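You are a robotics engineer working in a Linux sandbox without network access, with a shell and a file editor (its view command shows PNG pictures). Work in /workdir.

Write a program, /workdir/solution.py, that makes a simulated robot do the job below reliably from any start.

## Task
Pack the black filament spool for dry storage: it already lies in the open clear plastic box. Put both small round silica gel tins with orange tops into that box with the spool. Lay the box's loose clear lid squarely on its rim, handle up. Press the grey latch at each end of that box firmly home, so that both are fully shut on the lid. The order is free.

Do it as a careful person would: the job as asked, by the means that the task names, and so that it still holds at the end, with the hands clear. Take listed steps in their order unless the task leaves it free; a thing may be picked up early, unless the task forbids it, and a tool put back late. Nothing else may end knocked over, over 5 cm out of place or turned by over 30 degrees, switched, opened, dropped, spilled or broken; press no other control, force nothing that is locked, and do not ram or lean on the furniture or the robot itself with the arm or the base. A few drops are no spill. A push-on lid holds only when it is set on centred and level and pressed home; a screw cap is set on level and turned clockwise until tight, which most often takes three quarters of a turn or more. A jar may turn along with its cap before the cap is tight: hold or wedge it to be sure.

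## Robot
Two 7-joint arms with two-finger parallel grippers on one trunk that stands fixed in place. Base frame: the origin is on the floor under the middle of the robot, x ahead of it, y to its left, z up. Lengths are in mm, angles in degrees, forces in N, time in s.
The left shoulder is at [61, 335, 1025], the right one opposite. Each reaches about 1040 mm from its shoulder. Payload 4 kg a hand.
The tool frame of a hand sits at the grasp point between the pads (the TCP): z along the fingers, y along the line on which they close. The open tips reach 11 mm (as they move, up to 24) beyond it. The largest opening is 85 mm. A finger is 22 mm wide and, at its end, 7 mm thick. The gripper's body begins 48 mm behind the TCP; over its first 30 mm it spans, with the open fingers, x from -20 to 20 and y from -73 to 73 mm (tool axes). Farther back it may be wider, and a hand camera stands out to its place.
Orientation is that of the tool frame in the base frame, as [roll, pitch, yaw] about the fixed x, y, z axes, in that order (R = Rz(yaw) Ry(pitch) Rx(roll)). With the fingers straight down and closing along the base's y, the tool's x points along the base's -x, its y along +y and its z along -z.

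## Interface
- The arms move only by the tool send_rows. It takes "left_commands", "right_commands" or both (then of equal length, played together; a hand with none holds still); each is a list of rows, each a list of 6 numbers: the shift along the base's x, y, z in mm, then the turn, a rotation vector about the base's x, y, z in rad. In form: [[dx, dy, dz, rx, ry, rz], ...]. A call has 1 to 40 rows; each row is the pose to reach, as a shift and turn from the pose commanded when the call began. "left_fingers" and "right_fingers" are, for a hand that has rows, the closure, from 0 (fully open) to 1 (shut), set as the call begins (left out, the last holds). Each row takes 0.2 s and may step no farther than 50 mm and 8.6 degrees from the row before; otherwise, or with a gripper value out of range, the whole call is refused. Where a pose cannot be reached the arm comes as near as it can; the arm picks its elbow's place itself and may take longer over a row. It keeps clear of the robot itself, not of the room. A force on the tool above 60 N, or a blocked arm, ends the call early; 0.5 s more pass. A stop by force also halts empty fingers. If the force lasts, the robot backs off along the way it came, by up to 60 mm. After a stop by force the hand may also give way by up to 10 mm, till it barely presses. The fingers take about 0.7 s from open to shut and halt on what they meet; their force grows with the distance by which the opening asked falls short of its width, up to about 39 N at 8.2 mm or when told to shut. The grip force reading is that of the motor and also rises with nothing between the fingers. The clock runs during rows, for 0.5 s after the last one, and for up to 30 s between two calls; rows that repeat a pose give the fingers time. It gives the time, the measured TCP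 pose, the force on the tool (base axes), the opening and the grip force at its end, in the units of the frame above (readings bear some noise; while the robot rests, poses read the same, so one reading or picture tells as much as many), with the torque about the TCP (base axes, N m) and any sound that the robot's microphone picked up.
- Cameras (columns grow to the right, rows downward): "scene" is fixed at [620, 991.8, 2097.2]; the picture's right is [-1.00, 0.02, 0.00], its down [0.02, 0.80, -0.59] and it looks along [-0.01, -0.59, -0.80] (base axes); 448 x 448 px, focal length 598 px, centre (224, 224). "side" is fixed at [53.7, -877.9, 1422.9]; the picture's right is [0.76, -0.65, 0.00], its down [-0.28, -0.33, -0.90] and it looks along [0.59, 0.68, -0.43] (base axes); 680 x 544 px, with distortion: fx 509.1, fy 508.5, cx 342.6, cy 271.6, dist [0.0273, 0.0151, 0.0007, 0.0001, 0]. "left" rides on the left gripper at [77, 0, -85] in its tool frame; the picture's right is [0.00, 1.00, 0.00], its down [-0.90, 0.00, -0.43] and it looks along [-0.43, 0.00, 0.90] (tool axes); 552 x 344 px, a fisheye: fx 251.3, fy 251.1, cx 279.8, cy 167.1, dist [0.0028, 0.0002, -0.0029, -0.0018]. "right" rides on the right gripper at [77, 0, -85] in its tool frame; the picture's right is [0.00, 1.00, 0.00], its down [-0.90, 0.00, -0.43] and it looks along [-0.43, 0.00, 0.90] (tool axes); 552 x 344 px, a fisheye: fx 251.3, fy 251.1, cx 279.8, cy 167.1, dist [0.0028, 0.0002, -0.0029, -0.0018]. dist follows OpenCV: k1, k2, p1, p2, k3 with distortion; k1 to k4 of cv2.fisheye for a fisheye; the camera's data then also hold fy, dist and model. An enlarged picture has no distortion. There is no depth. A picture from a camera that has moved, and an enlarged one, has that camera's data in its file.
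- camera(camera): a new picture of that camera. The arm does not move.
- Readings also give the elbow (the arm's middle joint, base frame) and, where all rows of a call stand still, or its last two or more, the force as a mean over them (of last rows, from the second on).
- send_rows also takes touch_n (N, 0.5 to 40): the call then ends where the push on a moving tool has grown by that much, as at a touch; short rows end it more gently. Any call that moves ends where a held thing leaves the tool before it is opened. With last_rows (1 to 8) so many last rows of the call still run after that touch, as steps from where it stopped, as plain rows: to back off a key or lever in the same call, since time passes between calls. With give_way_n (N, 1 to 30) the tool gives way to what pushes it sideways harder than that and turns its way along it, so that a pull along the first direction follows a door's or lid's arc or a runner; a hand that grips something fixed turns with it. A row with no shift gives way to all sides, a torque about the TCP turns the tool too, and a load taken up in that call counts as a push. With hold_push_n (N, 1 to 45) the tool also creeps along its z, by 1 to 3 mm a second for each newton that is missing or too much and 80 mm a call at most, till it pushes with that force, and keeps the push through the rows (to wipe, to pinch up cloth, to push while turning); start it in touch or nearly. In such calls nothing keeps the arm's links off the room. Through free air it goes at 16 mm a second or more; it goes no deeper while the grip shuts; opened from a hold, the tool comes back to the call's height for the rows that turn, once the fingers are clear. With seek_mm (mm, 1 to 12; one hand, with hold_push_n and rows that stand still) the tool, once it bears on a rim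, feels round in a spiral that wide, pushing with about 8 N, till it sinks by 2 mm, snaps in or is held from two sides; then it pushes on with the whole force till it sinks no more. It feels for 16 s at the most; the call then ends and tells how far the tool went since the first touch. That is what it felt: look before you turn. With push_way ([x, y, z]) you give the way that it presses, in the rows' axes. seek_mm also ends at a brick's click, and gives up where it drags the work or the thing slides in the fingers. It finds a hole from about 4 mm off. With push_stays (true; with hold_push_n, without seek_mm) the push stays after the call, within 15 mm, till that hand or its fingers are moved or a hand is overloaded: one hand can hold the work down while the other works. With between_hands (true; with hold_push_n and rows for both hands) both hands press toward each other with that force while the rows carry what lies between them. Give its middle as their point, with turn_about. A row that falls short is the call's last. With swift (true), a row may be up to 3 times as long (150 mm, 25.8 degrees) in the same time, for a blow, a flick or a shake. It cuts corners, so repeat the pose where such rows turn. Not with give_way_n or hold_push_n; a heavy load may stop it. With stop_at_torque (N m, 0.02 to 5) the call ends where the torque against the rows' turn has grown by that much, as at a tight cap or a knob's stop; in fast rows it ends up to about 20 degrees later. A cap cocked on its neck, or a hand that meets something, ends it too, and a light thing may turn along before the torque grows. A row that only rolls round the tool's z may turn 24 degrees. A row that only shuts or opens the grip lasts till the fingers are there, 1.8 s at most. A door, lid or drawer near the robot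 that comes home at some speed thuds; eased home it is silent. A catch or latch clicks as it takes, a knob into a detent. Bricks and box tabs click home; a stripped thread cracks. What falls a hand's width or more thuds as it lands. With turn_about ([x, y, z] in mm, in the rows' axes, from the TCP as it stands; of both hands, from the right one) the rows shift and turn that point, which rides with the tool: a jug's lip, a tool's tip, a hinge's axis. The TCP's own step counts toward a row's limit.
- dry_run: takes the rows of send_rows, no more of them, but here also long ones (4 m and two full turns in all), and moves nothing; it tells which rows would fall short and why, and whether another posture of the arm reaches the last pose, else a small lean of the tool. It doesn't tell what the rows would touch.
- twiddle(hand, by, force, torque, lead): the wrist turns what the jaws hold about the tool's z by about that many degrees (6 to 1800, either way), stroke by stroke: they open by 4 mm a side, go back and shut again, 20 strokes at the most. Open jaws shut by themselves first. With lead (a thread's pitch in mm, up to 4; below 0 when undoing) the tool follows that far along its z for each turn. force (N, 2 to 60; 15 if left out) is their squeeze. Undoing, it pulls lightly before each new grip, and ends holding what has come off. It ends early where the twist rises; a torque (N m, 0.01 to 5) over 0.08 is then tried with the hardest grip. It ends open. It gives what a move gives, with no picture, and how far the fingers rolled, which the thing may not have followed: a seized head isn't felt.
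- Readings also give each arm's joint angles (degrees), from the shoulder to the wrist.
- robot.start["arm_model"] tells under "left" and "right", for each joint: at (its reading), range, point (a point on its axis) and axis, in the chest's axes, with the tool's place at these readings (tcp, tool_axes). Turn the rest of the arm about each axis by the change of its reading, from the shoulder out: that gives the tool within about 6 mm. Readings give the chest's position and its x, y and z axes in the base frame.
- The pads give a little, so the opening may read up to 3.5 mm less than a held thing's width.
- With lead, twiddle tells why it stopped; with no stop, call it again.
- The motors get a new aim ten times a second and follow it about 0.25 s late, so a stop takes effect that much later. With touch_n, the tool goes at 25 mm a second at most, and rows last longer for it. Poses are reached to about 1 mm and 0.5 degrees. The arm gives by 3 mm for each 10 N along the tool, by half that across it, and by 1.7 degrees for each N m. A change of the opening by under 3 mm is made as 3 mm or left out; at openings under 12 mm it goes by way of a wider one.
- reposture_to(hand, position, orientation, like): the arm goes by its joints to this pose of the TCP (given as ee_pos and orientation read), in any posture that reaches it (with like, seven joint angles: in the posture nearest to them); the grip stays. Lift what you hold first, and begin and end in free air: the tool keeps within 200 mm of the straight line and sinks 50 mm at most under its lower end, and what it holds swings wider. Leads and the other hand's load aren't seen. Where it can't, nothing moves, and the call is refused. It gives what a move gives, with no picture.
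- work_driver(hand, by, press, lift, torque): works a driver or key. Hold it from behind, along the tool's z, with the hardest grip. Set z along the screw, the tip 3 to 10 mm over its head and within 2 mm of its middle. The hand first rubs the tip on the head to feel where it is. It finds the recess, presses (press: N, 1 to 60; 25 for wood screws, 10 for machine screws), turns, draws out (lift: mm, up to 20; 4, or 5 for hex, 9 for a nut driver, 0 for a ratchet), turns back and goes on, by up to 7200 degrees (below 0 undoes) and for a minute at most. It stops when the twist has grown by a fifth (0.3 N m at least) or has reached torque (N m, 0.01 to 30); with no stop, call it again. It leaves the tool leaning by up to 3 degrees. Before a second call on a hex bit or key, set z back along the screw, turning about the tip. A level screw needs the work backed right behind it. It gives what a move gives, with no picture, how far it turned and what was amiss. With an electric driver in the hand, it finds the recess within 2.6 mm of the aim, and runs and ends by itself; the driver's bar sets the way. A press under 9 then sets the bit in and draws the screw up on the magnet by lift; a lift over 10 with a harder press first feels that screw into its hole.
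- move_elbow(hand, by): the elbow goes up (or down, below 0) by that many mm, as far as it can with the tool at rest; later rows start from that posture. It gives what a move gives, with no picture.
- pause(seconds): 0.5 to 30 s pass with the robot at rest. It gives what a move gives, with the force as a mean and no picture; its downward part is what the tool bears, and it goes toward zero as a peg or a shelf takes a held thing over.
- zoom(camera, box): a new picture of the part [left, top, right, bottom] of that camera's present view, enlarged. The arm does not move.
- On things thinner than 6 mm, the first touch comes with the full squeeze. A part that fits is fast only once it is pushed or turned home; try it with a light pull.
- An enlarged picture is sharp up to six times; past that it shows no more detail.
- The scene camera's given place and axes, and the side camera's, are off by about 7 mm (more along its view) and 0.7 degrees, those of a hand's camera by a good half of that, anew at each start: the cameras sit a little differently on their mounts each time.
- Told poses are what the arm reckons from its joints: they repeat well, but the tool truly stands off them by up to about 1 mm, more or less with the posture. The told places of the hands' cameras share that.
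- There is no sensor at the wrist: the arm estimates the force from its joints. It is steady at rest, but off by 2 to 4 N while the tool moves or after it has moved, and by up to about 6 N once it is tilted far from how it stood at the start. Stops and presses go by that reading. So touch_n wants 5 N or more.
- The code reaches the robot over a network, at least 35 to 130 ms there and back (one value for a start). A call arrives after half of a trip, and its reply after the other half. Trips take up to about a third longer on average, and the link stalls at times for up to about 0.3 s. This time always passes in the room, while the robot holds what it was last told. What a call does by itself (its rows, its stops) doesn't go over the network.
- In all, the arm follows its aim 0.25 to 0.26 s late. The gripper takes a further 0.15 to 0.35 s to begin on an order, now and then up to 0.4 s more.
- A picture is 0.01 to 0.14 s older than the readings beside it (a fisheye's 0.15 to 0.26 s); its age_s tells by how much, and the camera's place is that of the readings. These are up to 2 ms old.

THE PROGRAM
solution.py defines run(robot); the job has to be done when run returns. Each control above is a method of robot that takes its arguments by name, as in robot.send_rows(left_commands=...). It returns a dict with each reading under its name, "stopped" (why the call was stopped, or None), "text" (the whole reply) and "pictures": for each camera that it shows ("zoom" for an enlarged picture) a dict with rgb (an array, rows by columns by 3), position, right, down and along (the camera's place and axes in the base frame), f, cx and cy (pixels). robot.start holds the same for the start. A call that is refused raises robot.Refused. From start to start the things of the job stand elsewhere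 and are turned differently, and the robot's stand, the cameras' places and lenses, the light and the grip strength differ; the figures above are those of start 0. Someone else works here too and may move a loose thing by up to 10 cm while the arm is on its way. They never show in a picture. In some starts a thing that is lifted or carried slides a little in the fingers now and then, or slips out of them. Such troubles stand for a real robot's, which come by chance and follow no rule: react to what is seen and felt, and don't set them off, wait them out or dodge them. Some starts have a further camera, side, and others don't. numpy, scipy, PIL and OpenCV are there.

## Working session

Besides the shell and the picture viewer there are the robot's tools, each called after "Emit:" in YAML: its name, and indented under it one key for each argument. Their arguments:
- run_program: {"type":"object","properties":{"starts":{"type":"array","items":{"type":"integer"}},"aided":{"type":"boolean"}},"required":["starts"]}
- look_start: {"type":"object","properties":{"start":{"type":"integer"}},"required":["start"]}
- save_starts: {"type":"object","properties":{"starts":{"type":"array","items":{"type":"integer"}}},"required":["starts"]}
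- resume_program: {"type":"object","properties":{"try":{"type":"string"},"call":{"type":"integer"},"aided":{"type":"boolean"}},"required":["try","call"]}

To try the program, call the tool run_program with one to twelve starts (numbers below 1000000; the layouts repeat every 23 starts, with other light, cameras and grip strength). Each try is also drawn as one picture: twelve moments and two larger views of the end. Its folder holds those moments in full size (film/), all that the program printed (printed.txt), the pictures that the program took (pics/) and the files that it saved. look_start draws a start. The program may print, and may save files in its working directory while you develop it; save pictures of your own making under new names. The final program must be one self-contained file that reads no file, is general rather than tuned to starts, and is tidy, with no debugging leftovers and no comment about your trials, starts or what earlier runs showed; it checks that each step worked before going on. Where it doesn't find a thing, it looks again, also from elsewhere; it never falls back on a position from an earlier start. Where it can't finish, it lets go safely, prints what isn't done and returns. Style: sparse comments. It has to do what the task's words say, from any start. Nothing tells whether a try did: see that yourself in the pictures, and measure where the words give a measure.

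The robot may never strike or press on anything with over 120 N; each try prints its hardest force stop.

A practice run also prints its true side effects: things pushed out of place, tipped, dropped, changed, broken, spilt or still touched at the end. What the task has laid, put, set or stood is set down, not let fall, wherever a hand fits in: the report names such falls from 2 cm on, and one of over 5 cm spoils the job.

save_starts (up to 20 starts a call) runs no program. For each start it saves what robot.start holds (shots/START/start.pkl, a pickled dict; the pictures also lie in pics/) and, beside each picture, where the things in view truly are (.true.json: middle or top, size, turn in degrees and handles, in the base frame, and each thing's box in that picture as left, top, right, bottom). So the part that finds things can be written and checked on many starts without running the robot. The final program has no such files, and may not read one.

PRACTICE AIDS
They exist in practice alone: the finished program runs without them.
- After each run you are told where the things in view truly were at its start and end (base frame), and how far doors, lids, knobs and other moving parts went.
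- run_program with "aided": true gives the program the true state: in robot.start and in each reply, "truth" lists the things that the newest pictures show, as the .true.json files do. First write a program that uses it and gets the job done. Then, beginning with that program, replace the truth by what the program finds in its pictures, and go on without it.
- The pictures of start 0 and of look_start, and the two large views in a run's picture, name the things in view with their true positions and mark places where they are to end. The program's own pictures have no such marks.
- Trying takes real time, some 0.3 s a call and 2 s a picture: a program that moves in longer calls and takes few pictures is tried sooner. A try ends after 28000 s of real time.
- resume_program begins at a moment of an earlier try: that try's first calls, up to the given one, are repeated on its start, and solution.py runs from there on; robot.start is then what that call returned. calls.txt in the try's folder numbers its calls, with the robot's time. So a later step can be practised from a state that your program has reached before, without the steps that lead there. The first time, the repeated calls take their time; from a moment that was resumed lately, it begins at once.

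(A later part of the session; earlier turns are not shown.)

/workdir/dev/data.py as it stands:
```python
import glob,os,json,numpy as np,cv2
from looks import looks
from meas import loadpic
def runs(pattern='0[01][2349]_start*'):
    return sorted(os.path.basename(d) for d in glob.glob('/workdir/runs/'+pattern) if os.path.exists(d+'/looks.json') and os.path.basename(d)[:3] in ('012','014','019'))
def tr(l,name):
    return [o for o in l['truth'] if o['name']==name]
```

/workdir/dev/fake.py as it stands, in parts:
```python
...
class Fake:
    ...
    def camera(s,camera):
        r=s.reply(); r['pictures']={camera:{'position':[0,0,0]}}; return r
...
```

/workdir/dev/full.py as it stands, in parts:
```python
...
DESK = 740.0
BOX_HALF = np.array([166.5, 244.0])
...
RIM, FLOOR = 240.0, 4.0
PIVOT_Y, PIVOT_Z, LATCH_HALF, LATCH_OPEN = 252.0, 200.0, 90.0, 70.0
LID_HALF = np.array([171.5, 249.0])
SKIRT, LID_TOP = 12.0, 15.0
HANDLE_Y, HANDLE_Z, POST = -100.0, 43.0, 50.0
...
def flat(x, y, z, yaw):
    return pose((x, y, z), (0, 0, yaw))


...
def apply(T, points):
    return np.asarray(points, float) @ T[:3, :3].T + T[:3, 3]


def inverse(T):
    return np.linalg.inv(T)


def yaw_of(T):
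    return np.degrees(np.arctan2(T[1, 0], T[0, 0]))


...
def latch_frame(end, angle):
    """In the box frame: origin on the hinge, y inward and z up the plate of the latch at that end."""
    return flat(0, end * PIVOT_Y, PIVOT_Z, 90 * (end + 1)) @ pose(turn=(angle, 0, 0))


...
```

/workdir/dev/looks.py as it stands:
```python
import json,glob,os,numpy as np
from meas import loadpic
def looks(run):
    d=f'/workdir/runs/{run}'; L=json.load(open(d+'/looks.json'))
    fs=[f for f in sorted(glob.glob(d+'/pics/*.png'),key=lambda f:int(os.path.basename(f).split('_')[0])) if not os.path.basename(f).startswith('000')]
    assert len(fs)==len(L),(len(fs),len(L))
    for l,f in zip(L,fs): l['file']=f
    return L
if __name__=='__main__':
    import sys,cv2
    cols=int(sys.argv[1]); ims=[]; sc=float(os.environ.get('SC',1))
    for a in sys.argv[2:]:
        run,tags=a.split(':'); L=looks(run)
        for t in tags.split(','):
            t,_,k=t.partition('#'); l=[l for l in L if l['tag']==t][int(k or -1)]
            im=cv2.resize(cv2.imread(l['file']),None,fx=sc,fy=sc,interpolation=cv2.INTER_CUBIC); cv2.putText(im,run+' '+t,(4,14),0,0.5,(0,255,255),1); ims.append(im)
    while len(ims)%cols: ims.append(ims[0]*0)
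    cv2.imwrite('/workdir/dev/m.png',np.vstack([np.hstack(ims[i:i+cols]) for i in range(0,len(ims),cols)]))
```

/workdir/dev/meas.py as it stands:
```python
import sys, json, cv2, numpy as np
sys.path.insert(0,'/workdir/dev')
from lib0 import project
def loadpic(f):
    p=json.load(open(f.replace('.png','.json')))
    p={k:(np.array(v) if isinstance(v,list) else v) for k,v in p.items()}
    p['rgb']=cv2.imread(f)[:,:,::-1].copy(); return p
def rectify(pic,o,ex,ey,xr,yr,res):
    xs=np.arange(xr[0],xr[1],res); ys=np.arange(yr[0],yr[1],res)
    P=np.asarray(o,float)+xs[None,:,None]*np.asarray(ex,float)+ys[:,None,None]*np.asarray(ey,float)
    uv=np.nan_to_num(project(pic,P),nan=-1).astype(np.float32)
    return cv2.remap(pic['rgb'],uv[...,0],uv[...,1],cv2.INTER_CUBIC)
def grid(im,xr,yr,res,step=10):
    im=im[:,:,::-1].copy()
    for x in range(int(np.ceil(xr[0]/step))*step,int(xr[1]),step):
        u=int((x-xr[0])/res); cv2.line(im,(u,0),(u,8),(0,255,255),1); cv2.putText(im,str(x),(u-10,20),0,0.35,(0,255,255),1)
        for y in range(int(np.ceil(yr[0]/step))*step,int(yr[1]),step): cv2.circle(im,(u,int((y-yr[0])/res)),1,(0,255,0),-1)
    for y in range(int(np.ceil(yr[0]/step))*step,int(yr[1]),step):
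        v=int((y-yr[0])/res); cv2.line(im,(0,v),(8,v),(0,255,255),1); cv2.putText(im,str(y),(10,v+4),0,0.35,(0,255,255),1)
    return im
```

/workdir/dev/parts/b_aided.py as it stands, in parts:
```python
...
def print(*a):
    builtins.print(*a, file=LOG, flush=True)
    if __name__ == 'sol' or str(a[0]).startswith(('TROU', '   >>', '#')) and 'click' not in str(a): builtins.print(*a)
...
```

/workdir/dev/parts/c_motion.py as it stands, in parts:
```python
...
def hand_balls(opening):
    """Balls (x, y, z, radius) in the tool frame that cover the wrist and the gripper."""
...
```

View /workdir/dev/m.png

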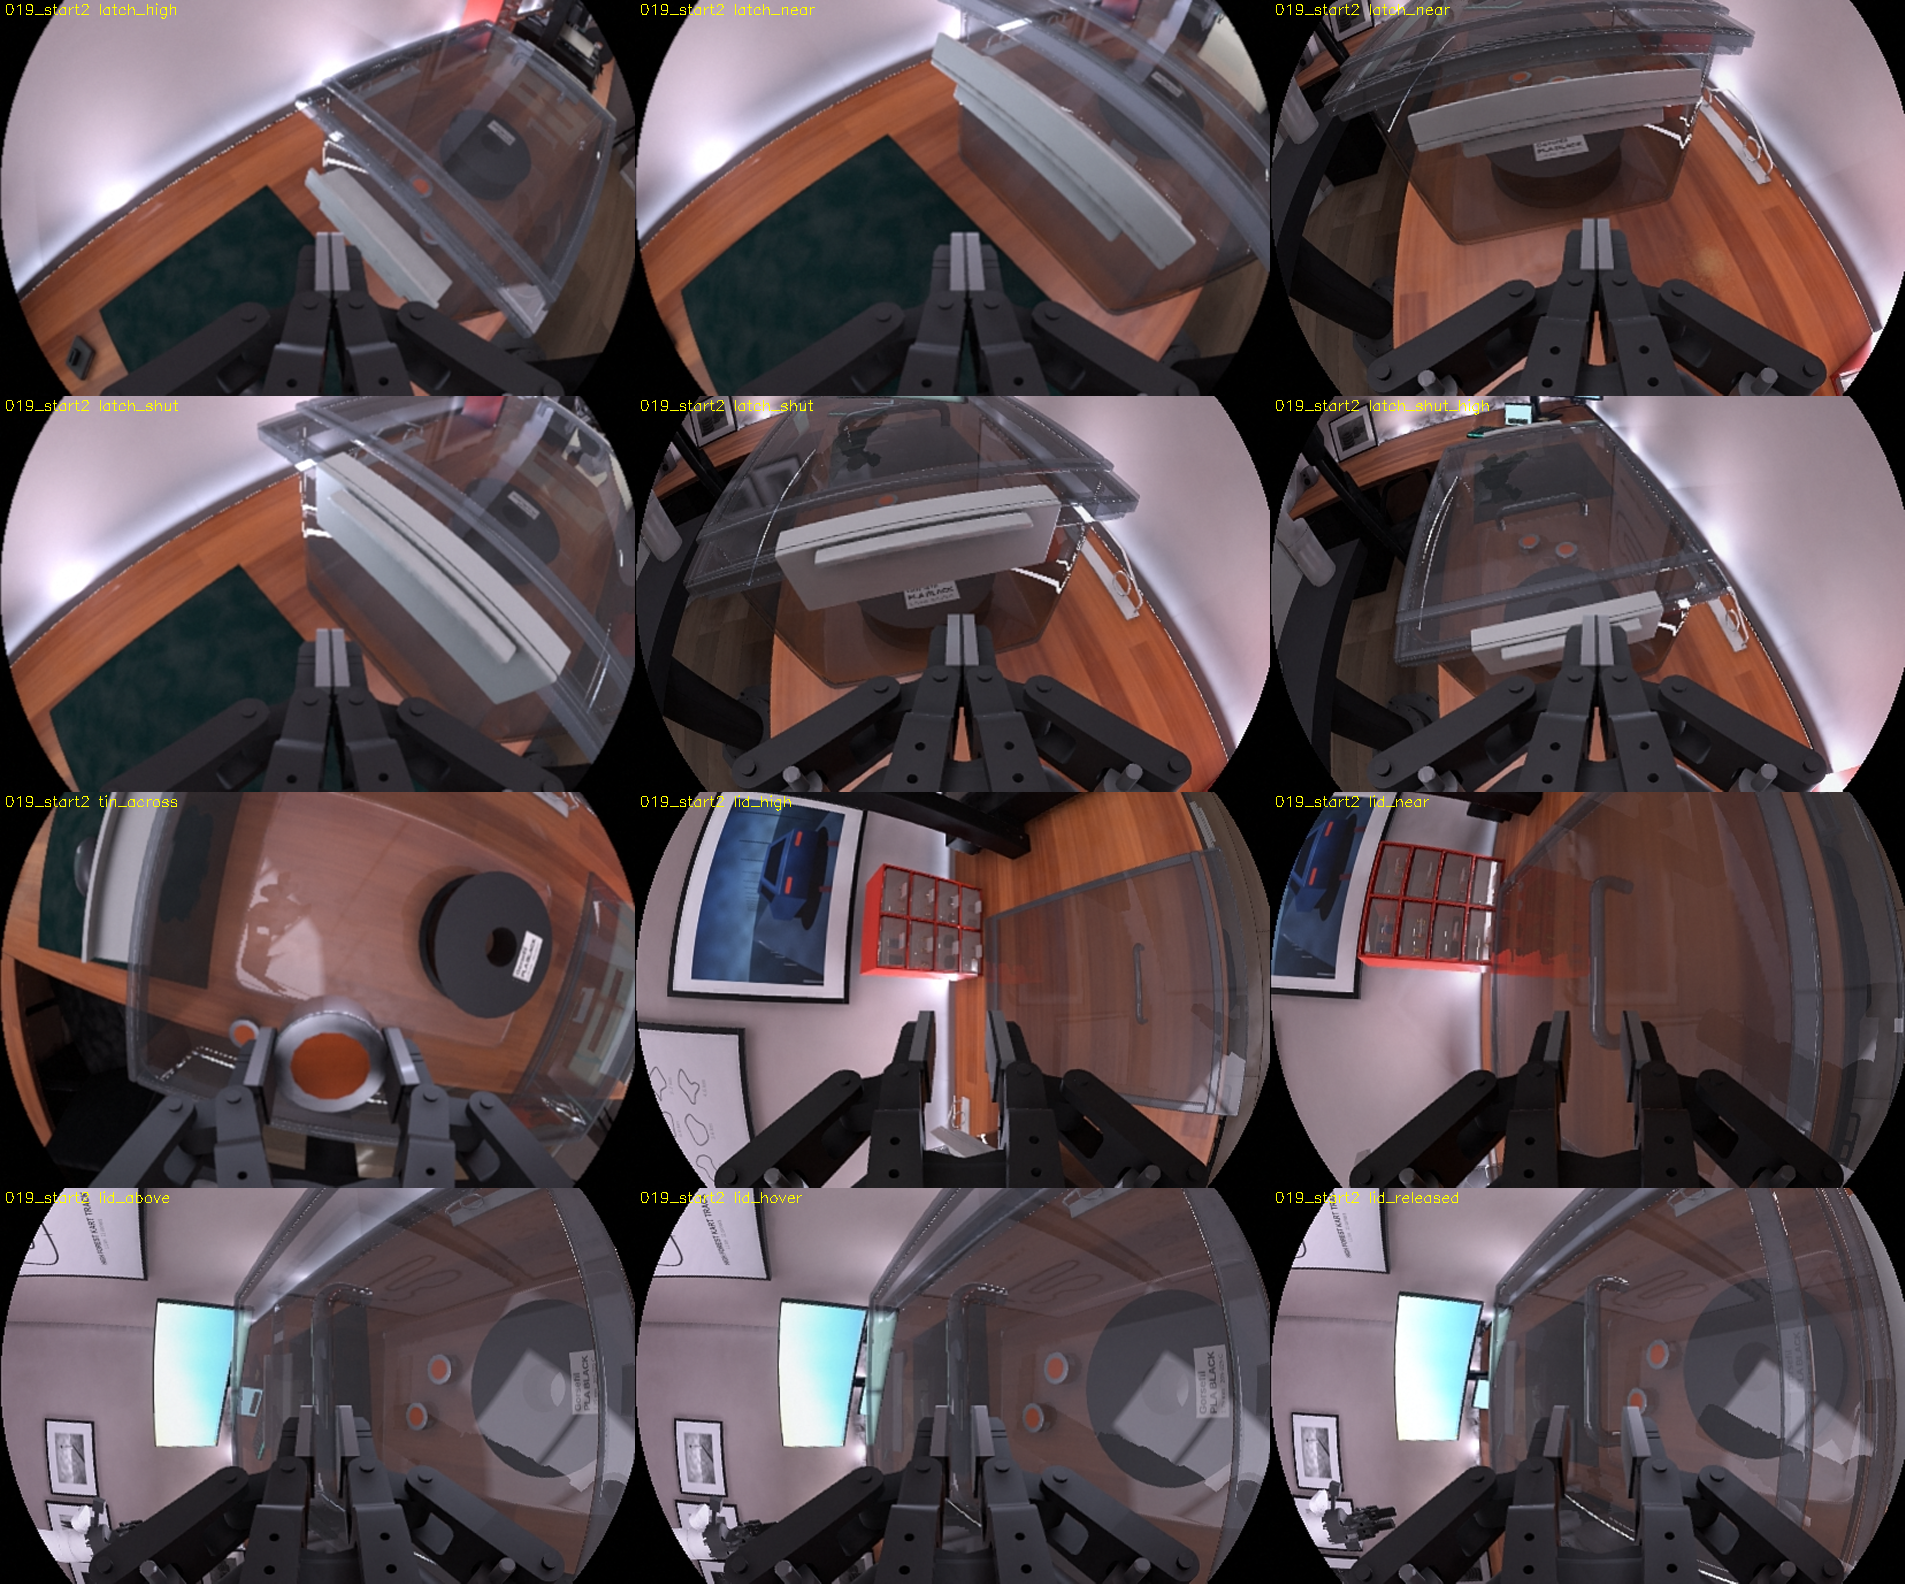

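```bash
cd /workdir/dev; cat > parts/b_vision.py <<'P'
def block(x, y, z, frame=np.eye(4), opaque=False):
    """A block from its ranges in a frame: its pose, its half size and whether it is opaque."""
    low, high = np.array([x, y, z], float).T
    return frame @ pose((low + high) / 2), abs(high - low) / 2, opaque


def latch_blocks(end, angle):
    frame = latch_frame(end, angle)
    return [block((-LATCH_HALF, LATCH_HALF), (-2, 2), (0, 53), frame, True),
            block((-LATCH_HALF, LATCH_HALF), (-2, 15), (49, 53), frame, True),
            block((-65, 65), (-10, -2), (44, 49), frame, True)]


def box_blocks(angles):
    (x, y), z = BOX_HALF, (RIM - 22, RIM)
    bars = [block((s * x, s * (x - 8)), (-y, y), z) for s in (-1, 1)]
    bars += [block((-x, x), (s * y, s * (y - 8)), z) for s in (-1, 1)]
    return bars + [b for end in (-1, 1) for b in latch_blocks(end, angles[end])]


def lid_blocks():
    x, y = LID_HALF
    blocks = [block((-x, x), (-y, y), (SKIRT, LID_TOP)), block((-40, 40), (HANDLE_Y - 4.5, HANDLE_Y + 4.5), (HANDLE_Z - 4, HANDLE_Z + 4))]
    for s in (-1, 1):
        blocks += [block((s * x, s * (x - 3)), (-y, y), (0, SKIRT)), block((-x, x), (s * y, s * (y - 3)), (0, SKIRT)),
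                   block((s * (x - 3), s * (x - 17)), (-211, 211), (LID_TOP, 22)),
                   block((3 - x, x - 3), (s * 197, s * 211), (LID_TOP, 22)),
                   block((s * 45, s * 54), (HANDLE_Y - 4.5, HANDLE_Y + 4.5), (LID_TOP, 36))]
    return blocks


def crosses(eye, points, blocks):
    """Whether the sight line to each point meets one of the blocks: before the point, and anywhere."""
    before, anywhere = np.zeros((2, len(points)), bool)
    for frame, half, _ in blocks:
        start = apply(inverse(frame), eye)
        way = apply(inverse(frame), points) - start + 1e-9
        ends = np.stack([(-half - start) / way, (half - start) / way])
        enter, leave = ends.min(0).max(1), ends.max(0).min(1)
        anywhere |= enter < leave
        before |= (enter < leave) & (enter < 1)
    return before, anywhere


def silhouette(blocks, eye, spacing=8.0):
    """Points on the blocks' outlines as seen from the eye: place, direction, way inward and opacity."""
    parts = []
    for frame, half, opaque in blocks:
        local = apply(inverse(frame), eye)
        for axis, first, second in itertools.product(range(3), (-1, 1), (-1, 1)):
            corner = half * np.roll([0, first, second], axis)
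            if half[axis] >= spacing and (local * corner > corner ** 2).sum() == 1:
                count = int(2 * half[axis] / spacing)
                along = (np.arange(count) - (count - 1) / 2)[:, None] * spacing * frame[:3, axis]
                inward = -frame[:3, :3] @ corner / np.linalg.norm(corner)
                parts.append(np.c_[apply(frame, corner) + along, np.tile([*frame[:3, axis], *inward, opaque], (count, 1))])
    points, ways, inward, opaque = np.split(np.concatenate(parts), [3, 6, 9], axis=1)
    opaque = opaque[:, 0] > 0
    sight = points - eye
    outward = np.cross(ways, sight)
    outward *= -np.sign((outward * inward).sum(1, keepdims=True)) / np.linalg.norm(outward, axis=1, keepdims=True)
    before, anywhere = crosses(eye, points + 1.5 * outward, [b for b in blocks if b[2]])
    shown = ~np.where(opaque, anywhere, before)
    return points[shown], ways[shown], -outward[shown], opaque[shown]


class View:
    """A picture with its camera. Clear plastic shows as a pull towards grey, a latch as a light patch."""

    def __init__(self, picture, mount=np.eye(4), hand=None, opening=85):
        self.picture, self.mount = picture, mount
        self.told = np.eye(4)
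        self.told[:3] = np.array([picture[k] for k in ('right', 'down', 'along', 'position')], float).T
        self.rgb = cv2.GaussianBlur(picture['rgb'].astype(np.float32), (0, 0), 0.7)
        self.veil = -np.log(np.linalg.norm(self.rgb - GREY, axis=-1) + 12).astype(np.float32)
        self.light = np.log(self.rgb.min(-1) + 15)
        self.free = np.zeros(self.veil.shape, np.uint8)
        self.free[3:-3, 3:-3] = 1
        if picture.get('model') == 'fisheye':
            rows, columns = np.indices(self.free.shape)
            self.free[np.hypot(columns - picture['cx'], rows - picture['cy']) > 1.06 * picture['f']] = 0
        if hand is not None:
            for *centre, radius in hand_balls(opening):
                place = apply(inverse(self.told) @ hand, centre)
                if place[2] > 20:
                    size = picture['f'] * np.arcsin(min(1.0, (radius + 4) / np.linalg.norm(place)))
                    cv2.circle(self.free, tuple(int(v) for v in self.pixels(place)), int(size), 0, -1)

    @property
    def pose(self):
        return self.told @ self.mount

    def pixels(self, local):
        """Where points that are given in the camera's frame lie in the picture."""
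        picture, (x, y, z) = self.picture, np.moveaxis(local, -1, 0)
        if picture.get('model') == 'fisheye':
            radius = np.hypot(x, y) + 1e-9
            angle = np.minimum(np.arctan2(radius, z), 1.5)
            scale = angle * np.polyval([*picture['dist'][::-1], 1], angle ** 2) / radius
            x, y = x * scale, y * scale
        else:
            x, y = np.clip(np.array([x, y]) / np.maximum(z, 1), -1.5, 1.5)
            if picture.get('dist') is not None:
                (k1, k2, p1, p2, k3), r2 = picture['dist'], np.minimum(x * x + y * y, 1)
                gain = 1 + r2 * (k1 + r2 * (k2 + r2 * k3))
                x, y = x * gain + 2 * p1 * x * y + p2 * (r2 + 2 * x * x), y * gain + 2 * p2 * x * y + p1 * (r2 + 2 * y * y)
        return np.stack([picture['cx'] + picture['f'] * x, picture['cy'] + picture.get('fy', picture['f']) * y], -1) - HALF

    def project(self, points):
        return self.pixels(apply(inverse(self.pose), points))


def sample(image, pixels):
    pixels = pixels.astype(np.float32)
    grid = pixels.reshape(len(pixels), -1, 2)
    return cv2.remap(image, grid, None, cv2.INTER_LINEAR).reshape(pixels.shape[:-1] + image.shape[2:])


class Edges:
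    """How well a thing's outlines meet the edges in a view, for small changes of the thing's and the camera's pose."""

    def __init__(self, view, blocks, at, blur, reach):
        to_camera = inverse(view.pose) @ at
        points, ways, inward, opaque = silhouette(blocks, inverse(to_camera)[:3, 3])
        local = apply(to_camera, points)
        pixels = view.pixels(local)
        tangents = view.pixels(apply(to_camera, points + ways)) - pixels
        normals = tangents[:, ::-1] * (1, -1) / (np.linalg.norm(tangents, axis=1, keepdims=True) + 1e-9)
        normals *= np.sign((normals * (view.pixels(apply(to_camera, points + inward)) - pixels)).sum(1, keepdims=True))
        offsets = np.arange(-reach, reach + 0.1, 0.5)
        grid = (pixels[:, None, None] + np.array([-3, -1, 1, 3])[:, None, None] * tangents[:, None, None]
                + offsets[:, None] * normals[:, None, None])
        values = np.where(opaque[:, None], sample(view.light, grid).mean(1), sample(view.veil, grid).mean(1))
        steps = gaussian_filter1d(values, 2 * blur, order=1, mode='nearest') * 5 * blur
        free = minimum_filter1d(sample(view.free, pixels[:, None] + offsets[:, None] * normals[:, None]), 7, mode='nearest')
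        weights = np.where(opaque, 2.0, 1.0) * np.minimum(1, 2.5 * np.linalg.norm(tangents, axis=1))
        self.table = steps / np.hypot(steps, 0.3) * free * weights[:, None]
        self.weights, self.reach, self.pixels, self.opaque = weights * free[:, len(offsets) // 2], reach, pixels, opaque
        self.points = points
        nudges = [pose(*(0.01 * unit).reshape(2, 3)) for unit in np.eye(6)]
        moved = [apply(to_camera @ N, points) for N in nudges] + [apply(inverse(N), local) for N in nudges]
        self.slopes = 100 * ((view.pixels(np.array(moved)) - pixels) * normals).sum(-1).T

    def read(self, offsets):
        """The match of each point at these offsets, and its slope."""
        place = np.clip(2 * (offsets + self.reach), 0, self.table.shape[1] - 1.001)
        index, rows = place.astype(int), np.arange(len(self.table))
        low, high = self.table[rows, index], self.table[rows, index + 1]
        return low + (place - index) * (high - low), 2 * (high - low)


ON_A_PLANE, MOUNT_PLAY, FIXED = np.array([100, 100, 0, 0, 0, 30.0]), np.array([3, 3, 3, 0.3, 0.3, 0.3]), np.zeros(6)


def match(views, blocks, at, blur=1.0):
    """The share of the outlines in view that meets edges, and how much of them is in view."""
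    edges = [Edges(view, blocks, at, blur, 5) for view in views]
    amount = sum(e.weights.sum() for e in edges)
    return sum(e.table[:, 10].sum() for e in edges) / max(amount, 100.0), amount


def snap(views, blocks, at, span, turn):
    """The pose with the best match among shifts of up to span and turns of up to turn."""
    shifts = np.linspace(-span, span, 2 * int(span / 3) + 1)
    grid = np.array(list(itertools.product(shifts, shifts, np.linspace(-turn, turn, 2 * int(turn / 0.8) + 1))))
    scores = 0
    for view in views:
        edges = Edges(view, blocks, at, 1.5, 30)
        scores = scores + edges.read(grid @ edges.slopes[:, [0, 1, 5]].T)[0].sum(1)
    x, y, yaw = grid[np.argmax(scores)]
    return at @ flat(x, y, 0, yaw)


def refine(views, blocks, at, play=ON_A_PLANE, mount_play=FIXED):
    """Fits the thing's pose within its play; with mount_play, also the mount of the camera that took the views."""
    scale, total = np.r_[play, mount_play], np.r_[np.zeros(6), np.zeros(6)]
    total[6:] = np.r_[views[0].mount[:3, 3], Rotation.from_matrix(views[0].mount[:3, :3]).as_rotvec(degrees=True)]
    free = scale > 0
    unit = np.array([1, 1, 1, 0.2, 0.2, 0.2] * 2)[free]
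    for blur in (2.0, 1.2, 0.8):
        edges = [Edges(view, blocks, at, blur, 10) for view in views]
        slopes = [e.slopes[:, free] * unit for e in edges]

        def cost(change):
            strain = (total[free] + change * unit) / scale[free]
            value, gradient = strain @ strain / 2, strain * unit / scale[free]
            for e, J in zip(edges, slopes):
                score, slope = e.read(J @ change)
                value, gradient = value - score.sum(), gradient - slope @ J
            return value, gradient

        change = np.zeros(12)
        change[free] = unit * minimize(cost, change[free], jac=True, method='L-BFGS-B', bounds=[(-8, 8)] * len(unit)).x
        total += change
        at = at @ pose(change[:3], change[3:6])
        if mount_play.any():
            for view in views:
                view.mount = pose(total[6:9], total[9:])
    return at


P
cat > vlib.py <<'P'
import numpy as np, cv2, itertools, sys, time
from scipy.ndimage import gaussian_filter1d, minimum_filter1d
from scipy.optimize import minimize
from data import *
GREY=np.array([85,85,92],np.float32); HALF=0.5
for n in ('a_geom','c_motion','b_vision'): exec(open(f'/workdir/dev/parts/{n}.py').read())
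np.set_printoptions(suppress=True,precision=2,linewidth=160,legacy='1.25')
CAM=np.eye(4); CAM[:3]=np.array([[0,1,0],[-.9035,0,-.4286],[-.4286,0,.9035],[77,0,-85]]).T
OPEN={'tin_high':74,'tin_near':74,'tin_held':47,'tin_across':47,'tin_low':47,'tin_placed':62,'tin_out':62,'box':85,'lid_view':85,'lidded':85}
def mkview(l,mount=np.eye(4)):
    p=loadpic(l['file'])
    if l['camera'] in('left','right'):
        T=np.eye(4); T[:3]=np.array([p[k] for k in ('right','down','along','position')]).T
        op=OPEN.get(l['tag'],0 if l['tag'].startswith('latch') else 24 if l['tag'] in('lid_high','lid_near','lid_released') else 10)
        return View(p,mount,T@inverse(CAM),op)
    return View(p,mount)
def tbox(l):
    o=tr(l,'low storage box rim')
    return flat(*o[0]['top'][:2],DESK,o[0]['yaw']) if o else None
def tlid(l):
    o=tr(l,'low storage box lid')
    return flat(*o[0]['centre'][:2],o[0]['centre'][2]-25,o[0]['yaw']) if o else None
def tang(l):
    a={-1:70,1:70}
    for o in l['truth']:
        if 'latch' in o['name']: a[-1 if 'front' in o['name'] else 1]=o['now']
    return a
def err(T,U):
    D=inverse(U)@T; return np.array([D[0,3],D[1,3],yaw_of(D)])
def mvec(M): return np.r_[M[:3,3],Rotation.from_matrix(M[:3,:3]).as_rotvec(degrees=True)]
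def overlay(v,blocks,at,sc=1.7,gain=1.3):
    im=cv2.resize(np.clip(v.picture['rgb'][:,:,::-1]*(gain*(0.6+0.4*v.free[...,None])),0,255).astype(np.uint8),None,fx=sc,fy=sc,interpolation=cv2.INTER_CUBIC)
    e=Edges(v,blocks,at,1.0,5)
    for p,w,r in zip(e.pixels,e.weights,e.table[:,10]):
        if w>0:
            r=r/w; c=(0,255,0) if r>.3 else (0,255,255) if r>-.1 else (0,0,255)
            u=((p+.5)*sc).astype(int); im[u[1]-1:u[1]+1,u[0]-1:u[0]+1]=c
    return im
def show(ims,cols):
    H=max(i.shape[0] for i in ims); W=max(i.shape[1] for i in ims)
    ims=[np.pad(i,((0,H-i.shape[0]),(0,W-i.shape[1]),(0,0))) for i in ims]
    while len(ims)%cols: ims.append(ims[0]*0)
    cv2.imwrite('/workdir/dev/m.png',np.vstack([np.hstack(ims[i:i+cols]) for i in range(0,len(ims),cols)]))
P
cat > t_v1.py <<'P'
from vlib import *
ims=[]
for run in runs():
    L=looks(run)
    for cam in ('left','right'):
        ls=[l for l in L if l['tag']=='box' and l['camera']==cam]
        if not ls: continue
        t=time.time(); V=[mkview(l) for l in ls]; B=tbox(ls[0]); bl=box_blocks({-1:70,1:70})
        at=snap(V,bl,B@flat(8,-7,0,1.5),15,3); a0=refine(V,bl,at); at=refine(V,bl,a0,mount_play=MOUNT_PLAY); at=refine(V,bl,at,mount_play=MOUNT_PLAY)
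        print(run,cam,len(ls),err(a0,B),err(at,B),mvec(V[0].mount),np.round(match(V,bl,at),2),round(time.time()-t,1))
        if len(ims)<4: ims+=[overlay(v,bl,at) for v in V[:2]]
show(ims,2)
P
python3 t_v1.py
```

```text
012_start1 left 3 [2.98 2.34 0.22] [-1.73 -1.18 -0.04] [1.56 5.14 0.35 0.13 0.15 0.08] [   0.57 1553.29] 0.5
012_start1 right 3 [-4.53  1.49  0.06] [ 1.35 -4.47 -0.2 ] [ 4.56  0.86  4.83 -0.15  0.44 -0.24] [   0.55 1592.92] 0.4
012_start2 left 3 [-3.97 -2.79 -0.05] [-1.45 -2.39  0.12] [-3.03  1.43  3.23  0.58  0.1  -0.06] [   0.55 1532.8 ] 0.4
012_start2 right 3 [ 6.17 -5.58  0.37] [3.37 1.22 0.84] [ 3.77  3.28 -2.53  0.37 -0.88 -0.21] [   0.45 1622.41] 0.4
012_start3 left 3 [ 2.   -0.18 -0.37] [ 0.1   0.14 -0.17] [-1.06  4.65  3.6   0.22  0.13 -0.04] [   0.58 1543.54] 0.5
012_start3 right 3 [ 6.83 -4.21  0.41] [ 1.83 -2.63  0.08] [-0.24  2.58 -7.36  0.23  0.22 -0.13] [   0.52 1617.19] 0.4
012_start4 left 3 [ 2.17  0.77 -0.31] [ 0.08 -0.88 -0.09] [ 3.5   0.53 -4.97  0.22 -0.04 -0.22] [   0.57 1653.6 ] 0.4
012_start5 left 3 [-9.82  7.92 -0.11] [-0.86 -2.19  0.03] [ 2.5  -1.4   2.74  0.92  0.13 -0.06] [   0.61 1529.14] 0.5
012_start5 right 3 [ 2.3  -4.59 -0.44] [-0.53 -2.25 -0.18] [-0.02  1.36 -3.04  0.03 -0.3  -0.27] [   0.49 1617.01] 0.4
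012_start6 left 3 [ 2.94 -0.05 -0.19] [-2.34 -1.29 -0.2 ] [ 1.32  7.44 -7.35  0.48  0.17 -0.06] [   0.59 1581.21] 0.4
012_start6 right 3 [ 2.12 -1.9   0.26] [7.23 1.53 0.22] [ 8.01 -3.83  3.02  0.12 -0.59  0.03] [   0.22 1602.35] 0.5
014_start10 left 3 [3.04 0.62 0.16] [ 0.54 -1.68  0.15] [ 3.11  1.61  0.95 -0.09 -0.08 -0.04] [   0.57 1688.61] 0.4
014_start10 right 3 [ 0.79 -0.75  0.21] [-0.63 -5.45  0.33] [ 0.23  2.53 -7.18 -0.28  0.4  -0.09] [   0.56 1609.93] 0.4
014_start11 left 3 [-3.29  1.11 -1.14] [-2.66  2.39 -0.59] [-1.26  1.17 -3.9   0.35  0.15 -0.09] [   0.54 1652.78] 0.4
014_start12 left 3 [2.28 2.84 0.16] [1.26 1.08 0.11] [ 0.51  0.45 -0.54 -0.01  0.25 -0.05] [   0.54 1556.41] 0.5
014_start12 right 3 [-1.75 -5.57 -0.77] [ 0.52 -2.47 -0.77] [-0.86 -1.1   1.15  0.35 -0.01 -0.04] [   0.5  1583.06] 0.4
014_start13 left 3 [-0.99 -6.05 -0.5 ] [ 0.07 -3.15  0.08] [-3.74  3.08  5.49  0.72 -0.05 -0.28] [   0.56 1539.74] 0.5
014_start13 right 3 [ 1.83 -2.38 -0.23] [ 1.2  -5.65 -0.17] [ 1.95  3.09 -1.15 -0.07 -0.01 -0.16] [   0.53 1611.29] 0.4
014_start14 left 3 [2.15 0.27 0.01] [1.36 1.17 0.18] [ 2.3   1.9   1.91  0.1  -0.31 -0.23] [   0.59 1630.99] 0.4
014_start7 left 3 [-1.   -1.46  0.28] [ 0.42 -2.41  0.22] [-0.71 -0.02  1.73  0.29  0.12  0.03] [   0.59 1544.6 ] 0.4
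014_start7 right 3 [-8.28 -0.62  0.06] [-0.28 -0.08 -0.23] [ 1.87 -0.03 -0.13  0.65  0.4  -0.21] [   0.53 1587.89] 0.4
014_start8 left 3 [-0.41 -0.29 -0.08] [-1.55 -5.52  0.13] [ 0.51  5.03 -5.77  0.11  0.4  -0.17] [   0.45 1594.29] 0.4
014_start8 right 3 [ 1.87  0.54 -0.53] [-0.34 -2.58  0.25] [-1.37  2.27 -7.94 -0.29  0.27 -0.63] [   0.53 1609.07] 0.4
014_start9 left 3 [-2.64 -1.66  0.28] [-1.94  0.06  0.13] [ 1.47  2.27 -0.19  0.4  -0.47 -0.07] [   0.56 1645.53] 0.5
019_start11 left 3 [-2.28  1.76 -0.38] [-2.8   2.06 -0.57] [-0.38  2.25 -3.53  0.46  0.09 -0.05] [   0.54 1656.76] 0.5
019_start12 left 3 [2.33 3.58 0.11] [0.85 1.99 0.05] [ 0.72  1.08 -0.32 -0.    0.17 -0.05] [   0.54 1551.79] 0.4
019_start12 right 3 [-3.62 -5.77 -0.82] [ 0.36 -2.16 -0.82] [-0.69 -2.97  1.74  0.25 -0.04  0.03] [   0.51 1584.63] 0.4
019_start14 left 3 [ 2.16 -0.46  0.05] [ 1.39 -4.32  0.01] [-0.17  3.17  8.   -0.12  0.28  0.07] [   0.49 1605.91] 0.4
019_start2 left 3 [-4.61 -2.73 -0.07] [ 3.98  5.23 -0.12] [-2.93 -8.07  6.03 -0.5  -0.75  0.32] [   0.5  1521.79] 0.4
019_start2 right 3 [ 6.   -5.05  0.55] [2.68 0.43 0.87] [ 1.66  4.37 -3.59  0.39 -0.68 -0.43] [   0.45 1624.31] 0.5
019_start8 left 3 [-0.02 -0.59  0.09] [-1.56 -4.9  -0.05] [ 5.09  6.95 -2.84  0.43 -0.01 -0.29] [   0.48 1576.83] 0.4
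019_start8 right 3 [ 1.74 -0.16 -0.47] [ 0.04 -2.04 -0.33] [-1.64  4.21 -7.09  0.01  0.36 -0.25] [   0.54 1609.49] 0.4
019_start9 left 3 [-2.77 -2.17 -0.08] [-2.76  0.82 -0.03] [ 2.8   1.86 -1.12  0.31 -0.71  0.02] [   0.58 1648.19] 0.4
```

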